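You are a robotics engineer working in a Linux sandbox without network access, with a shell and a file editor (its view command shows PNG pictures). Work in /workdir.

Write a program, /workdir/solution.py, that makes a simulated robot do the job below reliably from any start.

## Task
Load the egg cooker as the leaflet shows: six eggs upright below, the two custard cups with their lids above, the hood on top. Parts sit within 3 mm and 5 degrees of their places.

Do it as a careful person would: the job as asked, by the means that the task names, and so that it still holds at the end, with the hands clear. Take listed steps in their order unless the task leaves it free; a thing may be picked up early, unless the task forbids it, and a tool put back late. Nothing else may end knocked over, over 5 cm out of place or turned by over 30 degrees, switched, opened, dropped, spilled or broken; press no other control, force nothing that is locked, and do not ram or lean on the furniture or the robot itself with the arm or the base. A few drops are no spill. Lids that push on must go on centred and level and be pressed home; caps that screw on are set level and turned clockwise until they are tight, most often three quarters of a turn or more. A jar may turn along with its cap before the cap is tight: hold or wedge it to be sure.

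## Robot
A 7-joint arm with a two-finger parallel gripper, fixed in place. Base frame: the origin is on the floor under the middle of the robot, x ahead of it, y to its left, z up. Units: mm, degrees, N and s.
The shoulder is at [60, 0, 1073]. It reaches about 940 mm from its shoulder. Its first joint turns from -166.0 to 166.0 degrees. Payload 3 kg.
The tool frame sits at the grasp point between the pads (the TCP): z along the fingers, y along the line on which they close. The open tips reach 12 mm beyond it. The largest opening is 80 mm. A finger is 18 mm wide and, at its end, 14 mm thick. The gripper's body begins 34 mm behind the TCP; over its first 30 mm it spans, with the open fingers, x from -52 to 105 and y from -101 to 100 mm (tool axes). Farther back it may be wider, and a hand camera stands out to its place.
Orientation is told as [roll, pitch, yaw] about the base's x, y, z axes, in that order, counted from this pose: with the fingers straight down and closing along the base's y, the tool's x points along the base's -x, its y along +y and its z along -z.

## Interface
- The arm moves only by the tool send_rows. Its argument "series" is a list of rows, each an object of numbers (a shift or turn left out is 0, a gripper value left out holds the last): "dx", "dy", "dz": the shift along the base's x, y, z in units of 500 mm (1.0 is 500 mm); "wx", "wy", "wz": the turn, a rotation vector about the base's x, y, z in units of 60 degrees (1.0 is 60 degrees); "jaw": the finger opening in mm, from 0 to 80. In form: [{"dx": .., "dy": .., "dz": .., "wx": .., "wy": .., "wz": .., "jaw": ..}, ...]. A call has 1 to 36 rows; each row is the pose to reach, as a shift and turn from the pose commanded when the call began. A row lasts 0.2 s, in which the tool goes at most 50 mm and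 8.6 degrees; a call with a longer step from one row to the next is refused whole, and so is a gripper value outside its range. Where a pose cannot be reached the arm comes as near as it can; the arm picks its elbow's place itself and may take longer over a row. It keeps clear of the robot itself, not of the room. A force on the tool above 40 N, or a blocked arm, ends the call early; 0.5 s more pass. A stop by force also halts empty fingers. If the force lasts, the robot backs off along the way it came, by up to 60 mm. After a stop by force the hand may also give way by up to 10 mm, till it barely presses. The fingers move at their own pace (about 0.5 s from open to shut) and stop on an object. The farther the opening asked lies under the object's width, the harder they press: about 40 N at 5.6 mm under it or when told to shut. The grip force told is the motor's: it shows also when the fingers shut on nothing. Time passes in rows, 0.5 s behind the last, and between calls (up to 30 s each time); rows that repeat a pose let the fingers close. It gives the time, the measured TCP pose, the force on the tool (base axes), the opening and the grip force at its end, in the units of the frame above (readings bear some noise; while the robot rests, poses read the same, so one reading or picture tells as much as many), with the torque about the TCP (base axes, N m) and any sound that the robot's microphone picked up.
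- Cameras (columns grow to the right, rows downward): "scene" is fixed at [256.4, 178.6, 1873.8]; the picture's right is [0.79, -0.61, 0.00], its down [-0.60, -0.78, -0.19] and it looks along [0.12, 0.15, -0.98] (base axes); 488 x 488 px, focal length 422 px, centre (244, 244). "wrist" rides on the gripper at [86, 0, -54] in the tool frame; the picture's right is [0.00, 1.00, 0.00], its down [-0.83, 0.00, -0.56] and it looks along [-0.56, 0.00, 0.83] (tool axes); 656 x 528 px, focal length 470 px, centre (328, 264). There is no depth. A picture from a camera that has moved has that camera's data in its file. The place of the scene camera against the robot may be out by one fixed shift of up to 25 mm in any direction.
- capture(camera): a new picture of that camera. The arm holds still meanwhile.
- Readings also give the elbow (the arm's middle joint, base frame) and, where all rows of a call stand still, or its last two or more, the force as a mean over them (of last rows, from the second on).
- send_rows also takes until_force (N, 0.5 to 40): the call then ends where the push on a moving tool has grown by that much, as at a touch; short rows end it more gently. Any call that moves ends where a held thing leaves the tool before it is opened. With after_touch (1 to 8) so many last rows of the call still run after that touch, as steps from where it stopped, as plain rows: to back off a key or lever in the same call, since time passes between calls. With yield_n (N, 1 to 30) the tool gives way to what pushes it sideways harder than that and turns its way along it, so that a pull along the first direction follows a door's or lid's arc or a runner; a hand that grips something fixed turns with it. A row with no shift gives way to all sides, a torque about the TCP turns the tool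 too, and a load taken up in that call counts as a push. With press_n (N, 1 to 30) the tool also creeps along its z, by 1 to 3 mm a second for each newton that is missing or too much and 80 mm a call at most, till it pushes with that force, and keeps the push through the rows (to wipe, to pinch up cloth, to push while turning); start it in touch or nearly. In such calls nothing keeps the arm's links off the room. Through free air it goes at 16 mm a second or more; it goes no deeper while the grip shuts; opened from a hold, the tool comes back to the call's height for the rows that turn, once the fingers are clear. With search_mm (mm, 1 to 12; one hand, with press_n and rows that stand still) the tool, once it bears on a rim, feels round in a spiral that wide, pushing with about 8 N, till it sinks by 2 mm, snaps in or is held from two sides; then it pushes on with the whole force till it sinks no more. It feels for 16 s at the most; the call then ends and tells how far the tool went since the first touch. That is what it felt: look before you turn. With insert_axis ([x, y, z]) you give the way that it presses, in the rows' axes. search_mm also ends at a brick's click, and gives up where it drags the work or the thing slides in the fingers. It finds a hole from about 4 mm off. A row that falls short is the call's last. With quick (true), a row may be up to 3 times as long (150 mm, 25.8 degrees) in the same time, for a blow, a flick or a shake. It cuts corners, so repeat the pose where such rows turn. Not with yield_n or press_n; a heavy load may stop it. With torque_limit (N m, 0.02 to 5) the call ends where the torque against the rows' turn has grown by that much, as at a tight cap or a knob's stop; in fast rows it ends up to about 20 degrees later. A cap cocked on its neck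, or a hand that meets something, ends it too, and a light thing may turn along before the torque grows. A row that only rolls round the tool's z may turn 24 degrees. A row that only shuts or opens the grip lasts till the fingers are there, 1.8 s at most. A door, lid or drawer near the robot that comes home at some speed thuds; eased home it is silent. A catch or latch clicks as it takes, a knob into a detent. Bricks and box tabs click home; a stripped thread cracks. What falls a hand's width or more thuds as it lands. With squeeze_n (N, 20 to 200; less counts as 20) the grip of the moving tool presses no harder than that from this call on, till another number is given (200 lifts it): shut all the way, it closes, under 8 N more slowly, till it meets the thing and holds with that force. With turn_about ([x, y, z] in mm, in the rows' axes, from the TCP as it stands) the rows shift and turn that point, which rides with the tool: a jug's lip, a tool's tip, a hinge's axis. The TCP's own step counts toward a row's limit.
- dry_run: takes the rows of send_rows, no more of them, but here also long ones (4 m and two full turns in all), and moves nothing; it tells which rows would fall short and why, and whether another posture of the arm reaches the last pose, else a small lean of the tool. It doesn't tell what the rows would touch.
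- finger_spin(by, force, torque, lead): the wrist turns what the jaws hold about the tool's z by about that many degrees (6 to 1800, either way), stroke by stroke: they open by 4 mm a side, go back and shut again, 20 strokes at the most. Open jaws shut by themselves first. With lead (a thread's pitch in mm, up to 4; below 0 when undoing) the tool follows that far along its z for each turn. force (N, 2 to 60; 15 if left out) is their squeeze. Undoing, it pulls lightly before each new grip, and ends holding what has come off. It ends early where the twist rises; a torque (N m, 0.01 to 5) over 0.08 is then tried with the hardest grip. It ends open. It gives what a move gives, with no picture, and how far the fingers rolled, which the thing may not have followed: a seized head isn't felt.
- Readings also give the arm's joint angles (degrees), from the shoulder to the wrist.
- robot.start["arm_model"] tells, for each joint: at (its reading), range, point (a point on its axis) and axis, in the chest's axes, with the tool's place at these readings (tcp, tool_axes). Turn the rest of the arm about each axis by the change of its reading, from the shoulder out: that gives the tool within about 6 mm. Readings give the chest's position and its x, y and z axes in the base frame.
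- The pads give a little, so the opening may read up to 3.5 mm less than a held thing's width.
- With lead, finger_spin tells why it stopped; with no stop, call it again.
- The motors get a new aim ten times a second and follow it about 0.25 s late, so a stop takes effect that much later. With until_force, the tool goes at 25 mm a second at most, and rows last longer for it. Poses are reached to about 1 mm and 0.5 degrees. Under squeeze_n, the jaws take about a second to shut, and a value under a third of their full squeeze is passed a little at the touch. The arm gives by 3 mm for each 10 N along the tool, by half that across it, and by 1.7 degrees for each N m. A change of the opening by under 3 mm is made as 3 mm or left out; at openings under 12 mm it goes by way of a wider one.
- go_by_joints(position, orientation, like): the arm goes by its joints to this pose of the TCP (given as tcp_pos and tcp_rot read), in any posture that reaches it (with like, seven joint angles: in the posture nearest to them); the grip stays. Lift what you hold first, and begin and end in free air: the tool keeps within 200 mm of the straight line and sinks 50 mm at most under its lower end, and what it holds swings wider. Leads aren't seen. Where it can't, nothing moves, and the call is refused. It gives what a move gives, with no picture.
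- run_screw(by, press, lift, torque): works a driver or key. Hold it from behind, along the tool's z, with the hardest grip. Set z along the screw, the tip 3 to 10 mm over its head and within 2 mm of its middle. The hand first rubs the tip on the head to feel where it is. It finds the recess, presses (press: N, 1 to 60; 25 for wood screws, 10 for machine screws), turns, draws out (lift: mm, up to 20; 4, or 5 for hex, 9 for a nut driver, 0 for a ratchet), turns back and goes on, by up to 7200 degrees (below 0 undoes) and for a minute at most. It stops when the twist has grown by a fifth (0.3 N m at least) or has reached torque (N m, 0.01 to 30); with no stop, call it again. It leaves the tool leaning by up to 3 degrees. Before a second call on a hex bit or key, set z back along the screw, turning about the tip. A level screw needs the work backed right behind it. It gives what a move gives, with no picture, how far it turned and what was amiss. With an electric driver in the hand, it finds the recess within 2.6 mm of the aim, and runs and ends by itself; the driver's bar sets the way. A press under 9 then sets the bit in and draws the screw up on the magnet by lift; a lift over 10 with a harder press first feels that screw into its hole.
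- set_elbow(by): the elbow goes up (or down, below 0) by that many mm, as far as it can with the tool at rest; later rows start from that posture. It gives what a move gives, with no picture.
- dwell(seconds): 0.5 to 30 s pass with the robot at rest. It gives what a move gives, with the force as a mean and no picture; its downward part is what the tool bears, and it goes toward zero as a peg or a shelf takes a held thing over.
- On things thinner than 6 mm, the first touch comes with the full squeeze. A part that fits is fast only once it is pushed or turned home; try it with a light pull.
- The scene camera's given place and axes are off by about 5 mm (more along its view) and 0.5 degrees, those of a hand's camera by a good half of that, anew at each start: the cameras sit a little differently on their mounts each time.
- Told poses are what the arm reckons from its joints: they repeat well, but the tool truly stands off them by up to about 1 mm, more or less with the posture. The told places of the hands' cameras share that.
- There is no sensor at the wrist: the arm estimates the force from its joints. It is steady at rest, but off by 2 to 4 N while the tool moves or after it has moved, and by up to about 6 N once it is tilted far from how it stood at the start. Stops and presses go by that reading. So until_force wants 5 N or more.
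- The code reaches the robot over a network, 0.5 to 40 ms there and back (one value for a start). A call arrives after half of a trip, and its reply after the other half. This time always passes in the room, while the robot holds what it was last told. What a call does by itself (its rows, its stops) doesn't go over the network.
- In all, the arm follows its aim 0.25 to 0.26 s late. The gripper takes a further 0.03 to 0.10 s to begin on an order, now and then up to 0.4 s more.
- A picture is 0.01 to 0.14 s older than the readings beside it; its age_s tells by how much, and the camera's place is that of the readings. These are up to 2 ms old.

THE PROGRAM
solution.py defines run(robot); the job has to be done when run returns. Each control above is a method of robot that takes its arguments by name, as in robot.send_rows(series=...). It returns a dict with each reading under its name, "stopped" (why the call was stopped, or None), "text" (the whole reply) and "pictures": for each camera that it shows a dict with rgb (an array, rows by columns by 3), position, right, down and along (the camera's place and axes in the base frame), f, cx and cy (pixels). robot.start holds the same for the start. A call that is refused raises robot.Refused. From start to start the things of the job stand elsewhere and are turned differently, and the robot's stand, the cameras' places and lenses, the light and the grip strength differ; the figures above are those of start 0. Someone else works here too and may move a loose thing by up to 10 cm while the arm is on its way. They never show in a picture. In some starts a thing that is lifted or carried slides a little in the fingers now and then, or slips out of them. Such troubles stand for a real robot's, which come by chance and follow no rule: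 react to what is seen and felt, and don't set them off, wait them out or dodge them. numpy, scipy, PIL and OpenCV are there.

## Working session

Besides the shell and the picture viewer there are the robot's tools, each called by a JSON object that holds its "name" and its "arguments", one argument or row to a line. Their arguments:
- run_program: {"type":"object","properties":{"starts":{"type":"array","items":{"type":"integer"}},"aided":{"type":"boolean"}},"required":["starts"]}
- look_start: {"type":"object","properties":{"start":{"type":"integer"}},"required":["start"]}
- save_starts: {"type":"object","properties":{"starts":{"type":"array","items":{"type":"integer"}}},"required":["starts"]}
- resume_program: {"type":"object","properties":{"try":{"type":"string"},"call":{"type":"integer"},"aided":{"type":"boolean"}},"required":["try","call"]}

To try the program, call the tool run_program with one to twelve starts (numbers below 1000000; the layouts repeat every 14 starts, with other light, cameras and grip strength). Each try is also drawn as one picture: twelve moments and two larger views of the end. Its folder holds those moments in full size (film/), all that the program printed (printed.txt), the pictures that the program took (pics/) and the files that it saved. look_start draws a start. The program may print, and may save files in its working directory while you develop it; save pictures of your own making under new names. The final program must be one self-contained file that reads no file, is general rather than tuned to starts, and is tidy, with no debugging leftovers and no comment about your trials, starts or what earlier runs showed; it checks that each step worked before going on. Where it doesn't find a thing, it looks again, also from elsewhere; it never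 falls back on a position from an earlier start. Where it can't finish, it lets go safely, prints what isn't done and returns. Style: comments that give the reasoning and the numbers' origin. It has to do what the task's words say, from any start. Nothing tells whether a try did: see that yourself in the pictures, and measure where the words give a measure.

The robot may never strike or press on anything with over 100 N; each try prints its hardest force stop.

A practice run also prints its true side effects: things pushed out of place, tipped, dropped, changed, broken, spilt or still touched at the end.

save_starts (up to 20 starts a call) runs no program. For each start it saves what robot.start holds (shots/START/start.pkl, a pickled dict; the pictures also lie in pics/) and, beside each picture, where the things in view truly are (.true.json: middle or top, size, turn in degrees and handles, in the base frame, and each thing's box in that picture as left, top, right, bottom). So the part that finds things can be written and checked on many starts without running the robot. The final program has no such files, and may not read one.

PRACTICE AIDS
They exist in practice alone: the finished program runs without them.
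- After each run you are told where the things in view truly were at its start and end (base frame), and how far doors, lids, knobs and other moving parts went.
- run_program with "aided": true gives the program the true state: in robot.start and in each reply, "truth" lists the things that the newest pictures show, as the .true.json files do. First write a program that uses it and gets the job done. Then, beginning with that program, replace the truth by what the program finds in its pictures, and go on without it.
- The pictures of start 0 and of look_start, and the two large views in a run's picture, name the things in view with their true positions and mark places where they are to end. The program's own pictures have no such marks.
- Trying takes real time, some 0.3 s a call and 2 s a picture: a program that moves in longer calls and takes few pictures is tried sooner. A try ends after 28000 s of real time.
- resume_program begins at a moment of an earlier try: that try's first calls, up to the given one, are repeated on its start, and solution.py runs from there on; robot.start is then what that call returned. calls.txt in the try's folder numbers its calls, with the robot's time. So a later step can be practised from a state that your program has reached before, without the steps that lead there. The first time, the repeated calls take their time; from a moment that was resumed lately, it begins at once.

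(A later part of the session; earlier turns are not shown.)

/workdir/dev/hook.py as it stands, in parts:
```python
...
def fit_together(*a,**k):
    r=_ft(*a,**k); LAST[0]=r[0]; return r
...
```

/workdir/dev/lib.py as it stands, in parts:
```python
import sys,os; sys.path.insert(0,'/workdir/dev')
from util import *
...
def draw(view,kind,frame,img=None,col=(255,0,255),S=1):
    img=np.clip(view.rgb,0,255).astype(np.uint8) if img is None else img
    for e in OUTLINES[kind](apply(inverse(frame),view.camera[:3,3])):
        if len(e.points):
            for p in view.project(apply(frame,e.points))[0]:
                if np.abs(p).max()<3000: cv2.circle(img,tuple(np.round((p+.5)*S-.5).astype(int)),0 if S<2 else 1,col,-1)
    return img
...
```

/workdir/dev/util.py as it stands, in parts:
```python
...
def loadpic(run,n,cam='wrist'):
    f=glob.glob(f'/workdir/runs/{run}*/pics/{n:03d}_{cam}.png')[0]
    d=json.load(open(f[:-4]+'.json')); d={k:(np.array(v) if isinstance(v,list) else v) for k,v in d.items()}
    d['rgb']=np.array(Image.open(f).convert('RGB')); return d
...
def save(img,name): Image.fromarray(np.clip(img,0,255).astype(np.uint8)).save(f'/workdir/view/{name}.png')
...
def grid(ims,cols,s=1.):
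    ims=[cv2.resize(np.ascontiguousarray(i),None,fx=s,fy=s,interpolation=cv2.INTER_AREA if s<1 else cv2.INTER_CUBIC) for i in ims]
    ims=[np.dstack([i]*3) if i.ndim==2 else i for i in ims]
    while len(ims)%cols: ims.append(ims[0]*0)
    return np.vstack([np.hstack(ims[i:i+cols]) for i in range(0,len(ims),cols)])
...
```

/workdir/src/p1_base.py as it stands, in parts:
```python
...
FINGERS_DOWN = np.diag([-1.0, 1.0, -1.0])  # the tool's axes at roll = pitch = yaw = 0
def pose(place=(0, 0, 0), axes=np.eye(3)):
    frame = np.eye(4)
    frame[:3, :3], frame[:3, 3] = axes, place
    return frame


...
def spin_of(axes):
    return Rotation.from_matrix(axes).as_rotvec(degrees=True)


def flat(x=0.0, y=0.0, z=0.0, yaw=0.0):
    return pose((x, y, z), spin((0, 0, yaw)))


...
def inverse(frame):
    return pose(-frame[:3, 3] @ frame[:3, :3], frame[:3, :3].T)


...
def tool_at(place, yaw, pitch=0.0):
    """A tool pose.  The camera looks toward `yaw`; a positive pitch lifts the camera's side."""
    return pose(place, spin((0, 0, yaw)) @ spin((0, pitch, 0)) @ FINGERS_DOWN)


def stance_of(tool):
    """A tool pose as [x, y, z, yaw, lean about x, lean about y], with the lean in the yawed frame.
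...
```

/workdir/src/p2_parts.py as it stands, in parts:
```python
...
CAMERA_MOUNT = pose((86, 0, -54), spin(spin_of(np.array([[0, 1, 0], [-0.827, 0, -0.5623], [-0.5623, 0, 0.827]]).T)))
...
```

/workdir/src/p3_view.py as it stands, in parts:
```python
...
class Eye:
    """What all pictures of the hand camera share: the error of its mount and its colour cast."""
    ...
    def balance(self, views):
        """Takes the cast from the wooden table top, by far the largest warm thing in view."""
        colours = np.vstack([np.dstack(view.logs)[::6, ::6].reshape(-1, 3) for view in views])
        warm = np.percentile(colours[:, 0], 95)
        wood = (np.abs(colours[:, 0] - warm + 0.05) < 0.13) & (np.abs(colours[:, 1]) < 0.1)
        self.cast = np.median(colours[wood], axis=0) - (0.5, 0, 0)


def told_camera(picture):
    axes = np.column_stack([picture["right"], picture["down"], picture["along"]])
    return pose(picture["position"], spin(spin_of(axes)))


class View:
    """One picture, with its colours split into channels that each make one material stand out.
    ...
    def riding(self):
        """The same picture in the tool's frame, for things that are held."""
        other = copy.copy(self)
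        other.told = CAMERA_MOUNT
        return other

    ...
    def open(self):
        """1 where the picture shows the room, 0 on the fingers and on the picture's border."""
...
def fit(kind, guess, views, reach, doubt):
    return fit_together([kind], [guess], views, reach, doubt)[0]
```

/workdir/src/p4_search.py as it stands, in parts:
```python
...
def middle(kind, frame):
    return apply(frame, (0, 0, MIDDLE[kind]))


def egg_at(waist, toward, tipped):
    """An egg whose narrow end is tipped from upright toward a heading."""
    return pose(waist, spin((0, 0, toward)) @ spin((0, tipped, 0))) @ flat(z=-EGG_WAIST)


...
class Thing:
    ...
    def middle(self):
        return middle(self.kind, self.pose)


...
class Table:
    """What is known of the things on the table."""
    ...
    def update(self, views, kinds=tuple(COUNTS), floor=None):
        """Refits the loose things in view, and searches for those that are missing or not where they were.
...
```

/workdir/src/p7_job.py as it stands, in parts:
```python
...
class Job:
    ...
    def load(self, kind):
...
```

View /workdir/runs/011_start0/film.png

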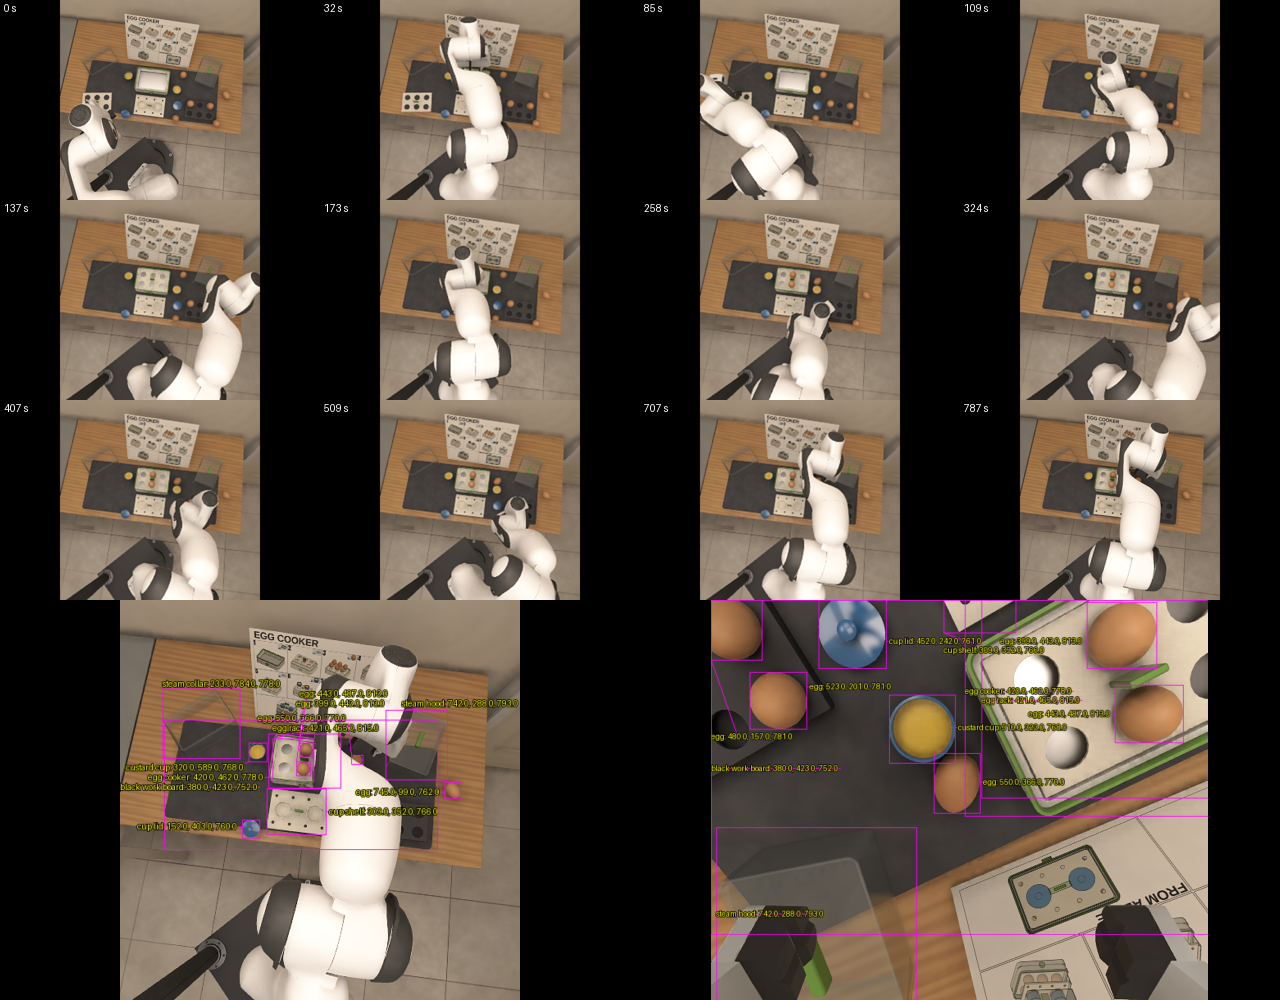

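```bash
cd /workdir && ls runs/011_start0/pics | grep png | tr '\n' ' ' | head -c 1200; echo; sed -n 40,52p runs/011_start0/calls.txt | cut -c1-250; cat runs/011_start0/printed.txt | tail -30 | cut -c1-400
```

```text
000_scene.png 000_wrist.png 003_wrist.png 006_wrist.png 008_wrist.png 010_wrist.png 012_wrist.png 015_wrist.png 017_wrist.png 019_wrist.png 021_wrist.png 024_wrist.png 026_wrist.png 029_wrist.png 032_wrist.png 034_wrist.png 037_wrist.png 039_wrist.png 042_wrist.png 044_wrist.png 047_wrist.png 058_wrist.png 061_wrist.png 063_wrist.png 071_wrist.png 082_wrist.png 085_wrist.png 087_wrist.png 090_wrist.png 094_wrist.png 101_wrist.png 110_wrist.png 112_wrist.png 114_wrist.png 117_wrist.png 120_wrist.png 125_wrist.png 127_wrist.png 130_wrist.png 137_wrist.png 145_wrist.png 147_wrist.png 149_wrist.png 151_wrist.png 154_wrist.png 160_wrist.png 168_wrist.png 171_wrist.png 173_wrist.png 175_wrist.png 178_wrist.png 188_wrist.png 191_wrist.png 193_wrist.png 200_wrist.png 208_wrist.png 211_wrist.png 213_wrist.png 215_wrist.png 217_wrist.png 224_wrist.png 231_wrist.png 234_wrist.png 236_wrist.png 238_wrist.png 240_wrist.png 247_wrist.png 254_wrist.png 256_wrist.png 258_wrist.png 261_wrist.png 263_wrist.png 269_wrist.png 277_wrist.png 279_wrist.png 281_wrist.png 283_wrist.png 285_wrist.png 292_wrist.png 299_wrist.png 301_wrist.png 303_wrist.png 306_wrist.png 308_wrist.png 314_wrist.png 322_wrist.
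40 73.7 s send_rows
41 77.4 s send_rows
42 78.5 s send_rows
43 80.2 s send_rows
44 81.8 s send_rows
45 82.7 s send_rows
46 84.6 s send_rows
47 86.8 s send_rows
48 86.8 s capture
49 90.7 s send_rows
50 90.7 s capture
51 95.4 s send_rows
52 95.4 s capture
the arm was stopped: stopped in row 6: the held thing left the tool; the commanded pose is now the measured one
the egg was moved
the arm was stopped: stopped in row 6: the held thing left the tool; the commanded pose is now the measured one
found no way to grip the egg
found no way to grip the egg
found no way to grip the egg
found no way to grip the egg
found no way to grip the egg
found no way to grip the egg
found no way to grip the egg
found no way to grip the egg
found no way to grip the egg
found no way to grip the egg
found no way to grip the egg
CRASH
Traceback (most recent call last):
  File "solution.py", line 1508, in run
    note('cpu %.0f'%(time.process_time()-t0)); pickle.dump(LOG,open('log.pkl','wb'))
                                               ~~~~~~~~~~~^^^^^^^^^^^^^^^^^^^^^^^^^^
_pickle.PicklingError: Can't pickle <class '<run_path>.Eye'>: import of module '<run_path>' failed
```

```bash
cd /workdir && cat > dev/v1.py <<'E'
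import sys; sys.path.insert(0,'/workdir/dev')
from util import *
# usage: v1.py run scale cols idx... (idx = Spy picture count, 1-based)
run=sys.argv[1]; s=float(sys.argv[2]); cols=int(sys.argv[3])
F=sorted(glob.glob(f'/workdir/runs/{run}*/pics/*_wrist.png'))
ims=[]
for i in sys.argv[4:]:
    im=np.array(Image.open(F[int(i)]).convert('RGB')); cv2.putText(im,i,(5,25),0,.8,(255,0,255),2); ims.append(im)
save(grid(ims,cols,s),'v')
E
python dev/v1.py 011 0.75 3 23 29 44 30 31 34
```

```text
(no output)
```

View /workdir/view/v.png

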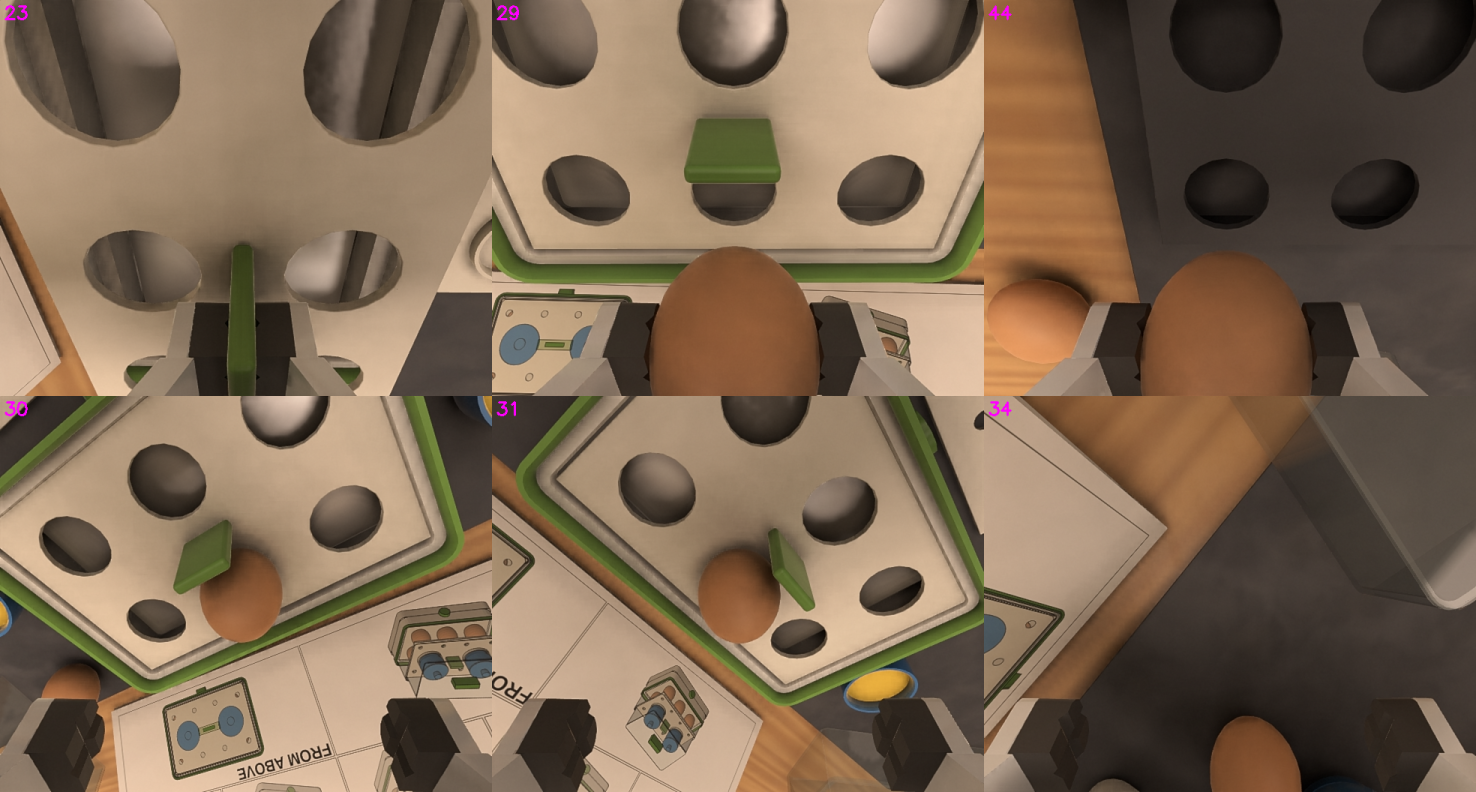

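```bash
cd /workdir && cat > dev/h1.py <<'E'
import sys; sys.path.insert(0,'/workdir/dev')
from lib import *
F=sorted(glob.glob('/workdir/runs/011*/pics/*_wrist.png'))
def pic(i): return loadpic('011',int(F[i].split('/')[-1][:3]))
eye=Eye(); eye.balance([View(pic(i),80,eye) for i in range(1,12)]); eye.fix=flat(0.7,0.8,4.1)
V=[View(pic(i),80,eye) for i in range(1,17)]
t=Table(); t.update(V,("cooker","rack","shelf"))
r=fit_together([x.kind for x in t.things],[x.pose for x in t.things],V,8.,(10,10,10,1,1,10),True); print(eye.fix[:3,3],spin_of(eye.fix[:3,:3]),eye.cast)
ims=[]
for i in (29,44,53):
    v=View(pic(i),41,eye).riding()
    g=inverse(egg_at((0,0,0),0,0)); g=g@tool_at((0,0,0),0,0)@flat(z=-4)
    f=fit('egg',inverse(g),[v],8.,(4,.5,4,1,2,.5)); print(f.score,middle('egg',f.pose))
    im=cv2.resize(np.clip(v.rgb,0,255).astype(np.uint8),None,fx=2,fy=2)
    draw(v,'egg',inverse(g),im,(0,255,255),2); draw(v,'egg',f.pose,im,(255,0,255),2)
    ims+= [im[600:,350:950],cv2.resize(np.dstack([v.shell*v.open*255]*3).astype(np.uint8),None,fx=2,fy=2)[600:,350:950]]
save(grid(ims[::2]+ims[1::2],3,.8),'v')
print(pic(1).keys()); 
E
python dev/h1.py
```

```text
[0.69 0.9  4.03] [-0.22  0.18 -0.06] [ 0.34 -0.02  4.84]
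0.4640043975911914 [-1.39 -0.17  5.63]
0.9327204363860742 [-4.81 -0.01  9.11]
0.9355991022228217 [-5.28  0.05  8.7 ]
dict_keys(['position', 'right', 'down', 'along', 'f', 'cx', 'cy', 'age_s', 'rgb'])
```

View /workdir/view/v.png

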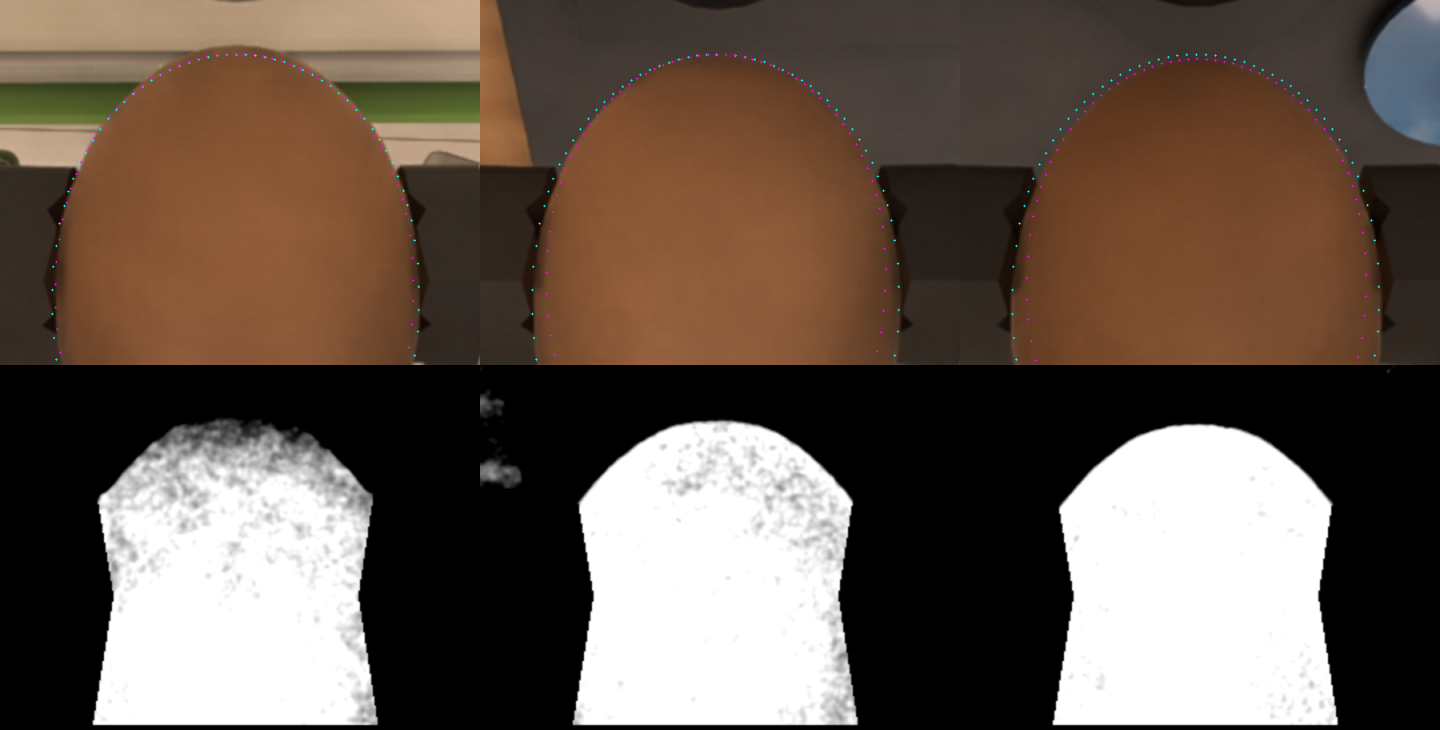

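```bash
cd /workdir && cat > dev/q1.py <<'E'
import sys; sys.path.insert(0,'/workdir/dev')
from lib import *
for s in (0,1,2,3,7,17,22,27):
    d=pickle.load(open(f'shots/{s}/start.pkl','rb'))
    tool=pose(d['tcp_pos'],Rotation.from_euler('xyz',d['tcp_rot'],degrees=True).as_matrix()@FINGERS_DOWN)
    m=inverse(tool)@told_camera(d['pictures']['wrist']); e=inverse(CAMERA_MOUNT)@m
    print(s,m[:3,3],spin_of(e[:3,:3]),round(d['pictures']['wrist']['f']),d['chest position'],d['tcp_pos'])
E
python dev/q1.py
```

```text
0 [ 87.2   -0.16 -54.1 ] [ 0.   -0.01 -0.01] 470 [0.0, 0.0, 1072.9] [99.0, 362.9, 1062.2]
1 [ 86.4  -1.  -53.9] [-0.06 -0.01 -0.06] 470 [-0.1, -0.0, 1072.8] [489.9, 42.5, 1101.5]
2 [ 86.99  -0.61 -53.9 ] [0.05 0.13 0.01] 470 [-0.2, 0.2, 1073.0] [249.4, 333.4, 1038.6]
3 [ 86.5   1.3 -54.2] [ 0.21 -0.02  0.07] 470 [0.2, 0.1, 1073.1] [429.1, 177.9, 1035.1]
7 [ 85.6  -0.4 -54. ] [-0.08 -0.03  0.01] 470 [0.1, -0.1, 1072.8] [465.4, 4.3, 1053.3]
17 [ 86.8   -1.05 -54.1 ] [-0.03  0.03  0.04] 470 [0.0, 0.1, 1072.9] [481.9, -57.6, 1016.0]
22 [ 85.01   0.24 -53.9 ] [ 0.04 -0.03 -0.  ] 470 [0.1, -0.1, 1073.0] [186.2, 377.6, 1041.7]
27 [ 86.1  -1.3 -54. ] [ 0.04 -0.04 -0.04] 470 [-0.2, 0.1, 1072.9] [-1.8, 511.0, 1002.9]
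```

```bash
cd /workdir && python - <<'E'
import sys; sys.path.insert(0,'/workdir/dev')
from lib import *
f=sorted(glob.glob('/workdir/runs/0[01][89]_*/data.pkl'))
for ff in f[:3]:
    d=pickle.load(open(ff,'rb')); print(ff,d.keys(),d['out'][0].keys())
    for o in d['out'][::9]:
        if 'T' in o or 'tool' in o:
            T=o.get('T',o.get('tool')); print((inverse(T)@told_camera(o['pic']))[:3,3],end=' ')
    print()
E
```

```text
/workdir/runs/008_start1/data.pkl dict_keys(['out', 'things']) dict_keys(['tag', 'pic', 'tool', 'gap', 'truth'])
[ 85.77  -0.98 -53.98] [ 87.05  -0.52 -53.86] [ 86.2   -0.9  -53.99] [ 86.87   0.52 -53.97] 
/workdir/runs/008_start12/data.pkl dict_keys(['out', 'things']) dict_keys(['tag', 'pic', 'tool', 'gap', 'truth'])
[ 85.12  -0.67 -54.37] [ 86.15  -1.25 -53.97] [ 85.43  -0.84 -54.11] [ 87.31  -0.33 -54.07] 
/workdir/runs/008_start2/data.pkl dict_keys(['out', 'things']) dict_keys(['tag', 'pic', 'tool', 'gap', 'truth'])
[ 86.77  -0.8  -53.77] [ 87.25   0.02 -53.94] [ 86.99  -0.4  -53.51] [ 86.57   1.1  -53.86] 
```

```bash
cd /workdir && python - <<'E'
import sys; sys.path.insert(0,'/workdir/dev')
from lib import *
f=sorted(glob.glob('/workdir/runs/0[01][89]_*/data.pkl'))
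for ff in f[:2]:
    d=pickle.load(open(ff,'rb')); print(ff)
    for o in d['out']:
        T=o['tool']; C=told_camera(o['pic']); E=T@CAMERA_MOUNT
        print(o['tag'],T[:3,3].round(),stance_of(T)[3:].round(),C[:3,3]-E[:3,3],spin_of(C[:3,:3]@E[:3,:3].T))
E
```

```text
/workdir/runs/008_start1/data.pkl
fan [ 632.  -80. 1206.] [-8.  0. 23.] [ 0.07 -1.   -0.11] [-0.06 -0.07  0.01]
fan [ 603.  197. 1206.] [20. -0. 23.] [-0.08 -0.97  0.19] [-0.06 -0.05 -0.02]
fan [ 446.  429. 1207.] [48. -0. 23.] [ 0.05 -0.63  0.09] [-0.06 -0.08 -0.02]
fan [ 200.  561. 1207.] [76.  0. 23.] [-0.03 -0.99 -0.11] [-0.07 -0.08 -0.04]
fan [ -80.  560. 1206.] [104.  -0.  23.] [-0.25 -1.14  0.09] [-0.05 -0.04 -0.04]
cal [400. 372. 979.] [45.  0. 24.] [-0.34 -1.14 -0.01] [-0.01 -0.13  0.03]
cal [358. 405. 962.] [-45.   0.   4.] [-0.2  -0.7  -0.24] [-0.06 -0.07 -0.03]
cal [433. 330. 962.] [135.  -0.   4.] [ 0.08 -0.87 -0.11] [-0.03 -0.11  0.01]
cal [413. 373. 959.] [-160.    0.   14.] [ 0.23 -0.44  0.08] [-0.04 -0.1  -0.02]
cal [332. 304. 936.] [ 45.  -0. -11.] [-0.34 -1.08 -0.33] [-0.03 -0.05 -0.02]
('egg', [565.0, -4.0, 782.0]) [561.  -3. 953.] [-25.  -0.  19.] [-0.19 -0.36 -0.07] [-0.07 -0.07 -0.03]
('egg', [565.0, -4.0, 782.0]) [558. -12. 869.] [50.  0. -1.] [ 0.12 -1.05 -0.04] [-0.03 -0.07  0.03]
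('egg', [752.0, 20.0, 762.0]) [748.  21. 934.] [-23.  -0.  19.] [-0.12 -0.75  0.23] [-0.06 -0.03 -0.02]
('egg', [752.0, 20.0, 762.0]) [745.  11. 848.] [51. -0. -0.] [-0.16 -1.06 -0.1 ] [-0.01 -0.1   0.01]
('cup lid', [402.0, 121.0, 761.0]) [398. 121. 932.] [-5.  0. 19.] [ 0.03 -0.83 -0.03] [ 0.01 -0.05  0.01]
('cup lid', [402.0, 121.0, 761.0]) [398. 112. 848.] [69. -0. -1.] [-0.23 -1.14  0.05] [-0.01 -0.1  -0.04]
('steam hood', [743.0, 251.0, 793.0]) [ 721.  252. 1032.] [-5.  0. 19.] [-0.08 -0.82  0.04] [ 0.02 -0.12  0.  ]
('steam hood', [743.0, 251.0, 793.0]) [722. 192. 953.] [70.  0. -1.] [-0.2  -0.98  0.15] [-0.04 -0.06 -0.01]
('custard cup', [547.0, 292.0, 768.0]) [543. 292. 940.] [ 6.  0. 19.] [-0.1  -0.92  0.05] [-0.01 -0.09 -0.06]
('custard cup', [547.0, 292.0, 768.0]) [546. 281. 854.] [81.  0. -1.] [-0.14 -1.41 -0.15] [-0.02 -0.09 -0.  ]
('egg cooker leaflet', [581.0, 585.0, 873.0]) [ 539.  538. 1104.] [48. -0.  9.] [-0.06 -0.95 -0.15] [-0.01 -0.08  0.02]
('egg cooker leaflet', [581.0, 585.0, 873.0]) [ 590.  523. 1034.] [98.  0. -1.] [-0.02 -1.13 -0.09] [-0.01 -0.06 -0.  ]
('cup shelf', [310.0, 281.0, 766.0]) [ 289.  272. 1005.] [23.  0. 19.] [ 0.   -1.11  0.12] [-0.03 -0.09  0.02]
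('cup shelf', [310.0, 281.0, 766.0]) [320. 219. 926.] [98.  0. -1.] [-0.25 -1.28  0.11] [-0.01 -0.06 -0.02]
('custard cup', [264.0, 508.0, 768.0]) [261. 506. 940.] [43. -0. 19.] [-0.27 -1.43 -0.2 ] [-0.07 -0.1  -0.01]
('custard cup', [264.0, 508.0, 768.0]) [270. 498. 854.] [118.  -0.  -1.] [-0.08 -1.39 -0.25] [-0.   -0.09 -0.  ]
('cup lid', [174.0, 378.0, 761.0]) [171. 375. 933.] [49. -0. 19.] [-0.18 -1.04 -0.08] [ 0.03 -0.09 -0.05]
('cup lid', [174.0, 378.0, 761.0]) [180. 368. 847.] [123.   0.  -1.] [ 0.04 -1.01 -0.04] [ 0.01 -0.05  0.03]
('steam collar', [231.0, 684.0, 779.0]) [ 217.  667. 1018.] [51. -0. 19.] [-0.08 -0.92  0.24] [-0.02 -0.03  0.02]
('steam collar', [231.0, 684.0, 779.0]) [268. 634. 939.] [126.   0.  -1.] [ 0.19 -0.9   0.16] [-0.03 -0.04 -0.04]
('egg rack', [98.0, 515.0, 769.0]) [  88.  496. 1009.] [61. -0. 19.] [-0.05 -1.03 -0.09] [-0.03 -0.06 -0.03]
('egg rack', [98.0, 515.0, 769.0]) [142. 471. 929.] [136.   0.  -1.] [ 0.41 -0.8  -0.04] [-0.03 -0.06  0.03]
/workdir/runs/008_start12/data.pkl
fan [ 632.  -80. 1206.] [-8.  0. 23.] [ 0.85 -0.79 -0.01] [-0.05 -0.08 -0.04]
fan [ 602.  198. 1206.] [20. -0. 24.] [ 0.87 -0.79 -0.21] [-0.03 -0.15  0.03]
fan [ 447.  429. 1206.] [48.  0. 23.] [ 0.94 -0.66  0.09] [-0.04 -0.13 -0.04]
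fan [ 200.  561. 1206.] [76. -0. 23.] [ 1.09 -0.87 -0.11] [-0.06 -0.08 -0.04]
fan [ -80.  560. 1207.] [104.   0.  23.] [ 1.02 -0.64 -0.21] [-0.01 -0.1  -0.  ]
cal [435. 478. 979.] [45.  0. 25.] [ 0.86 -0.77 -0.4 ] [-0.   -0.15  0.01]
cal [393. 511. 961.] [-45.   0.   4.] [ 0.89 -0.66 -0.01] [-0.1  -0.08 -0.  ]
cal [468. 436. 962.] [135.   0.   4.] [ 1.22 -0.78 -0.05] [-0.04 -0.07 -0.04]
cal [448. 480. 959.] [-160.   -0.   14.] [ 0.89 -0.75  0.18] [-0.01 -0.09 -0.02]
cal [367. 410. 934.] [ 45.   0. -11.] [ 0.78 -0.99 -0.06] [-0.05 -0.05  0.02]
('egg', [699.0, 39.0, 761.0]) [696.  40. 933.] [-21.   0.  19.] [ 1.27 -0.61 -0.05] [-0.07 -0.11  0.04]
('egg', [699.0, 39.0, 761.0]) [693.  30. 848.] [54. -0. -1.] [ 0.81 -0.82 -0.14] [-0.07 -0.09 -0.04]
('egg', [728.0, 79.0, 762.0]) [724.  80. 934.] [-18.   0.  19.] [ 0.88 -0.69 -0.09] [-0.08 -0.07 -0.  ]
('egg', [728.0, 79.0, 762.0]) [722.  70. 848.] [56. -0. -1.] [ 0.81 -0.83 -0.04] [-0.06 -0.1  -0.05]
('egg', [644.0, 146.0, 781.0]) [640. 147. 953.] [-11.  -0.  19.] [ 1.23 -0.73  0.04] [ 0.   -0.09 -0.01]
('egg', [644.0, 146.0, 781.0]) [640. 136. 867.] [64.  0. -0.] [ 1.23 -0.65 -0.1 ] [-0.06 -0.07 -0.04]
('steam hood', [757.0, 215.0, 793.0]) [ 736.  218. 1032.] [-8. -0. 19.] [ 0.78 -0.73 -0.07] [-0.02 -0.12  0.04]
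('steam hood', [757.0, 215.0, 793.0]) [732. 158. 953.] [67.  0. -1.] [ 1.2  -1.03  0.01] [-0.03 -0.15 -0.06]
('cup lid', [486.0, 290.0, 761.0]) [482. 289. 933.] [ 9. -0. 19.] [ 0.71 -0.74 -0.08] [-0.04 -0.13 -0.03]
('cup lid', [486.0, 290.0, 761.0]) [484. 279. 848.] [84. -0. -1.] [ 0.92 -0.85 -0.39] [-0.04 -0.1  -0.  ]
('custard cup', [619.0, 429.0, 768.0]) [616. 428. 940.] [13.  0. 19.] [ 0.81 -0.72 -0.3 ] [-0.04 -0.1   0.03]
('custard cup', [619.0, 429.0, 768.0]) [619. 419. 854.] [88.  0. -1.] [ 0.5  -1.05  0.11] [-0.06 -0.08  0.02]
('cup shelf', [345.0, 387.0, 766.0]) [ 325.  376. 1006.] [29. -0. 19.] [ 0.88 -0.46  0.01] [-0.02 -0.05 -0.04]
('cup shelf', [345.0, 387.0, 766.0]) [360. 326. 926.] [104.   0.  -1.] [ 1.07 -0.94 -0.35] [-0.04 -0.11 -0.04]
('custard cup', [332.0, 596.0, 768.0]) [329. 593. 940.] [41. -0. 19.] [ 0.83 -0.66  0.02] [ 0.   -0.12  0.01]
('custard cup', [332.0, 596.0, 768.0]) [337. 586. 854.] [116.   0.  -1.] [ 1.22 -0.81  0.06] [-0.02 -0.11  0.01]
('cup lid', [262.0, 548.0, 761.0]) [259. 546. 933.] [45.  0. 19.] [ 0.69 -1.05 -0.08] [-0.05 -0.09 -0.04]
('cup lid', [262.0, 548.0, 761.0]) [267. 538. 847.] [120.  -0.  -1.] [ 0.93 -0.98  0.05] [-0.02 -0.1  -0.04]
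('steam collar', [256.0, 802.0, 779.0]) [192. 722. 996.] [51. -0. -1.] [ 0.7  -0.81 -0.04] [-0.07 -0.08 -0.03]
('steam collar', [256.0, 802.0, 779.0]) [293. 752. 939.] [126.   0.  -1.] [ 1.11 -0.87  0.01] [-0.08 -0.09 -0.03]
('egg rack', [133.0, 621.0, 769.0]) [ 121.  602. 1008.] [58. -0. 19.] [ 1.23 -0.8   0.12] [-0.1  -0.1   0.01]
('egg rack', [133.0, 621.0, 769.0]) [176. 576. 929.] [133.   0.  -1.] [ 1.38 -0.86  0.  ] [-0.04 -0.14  0.04]
```

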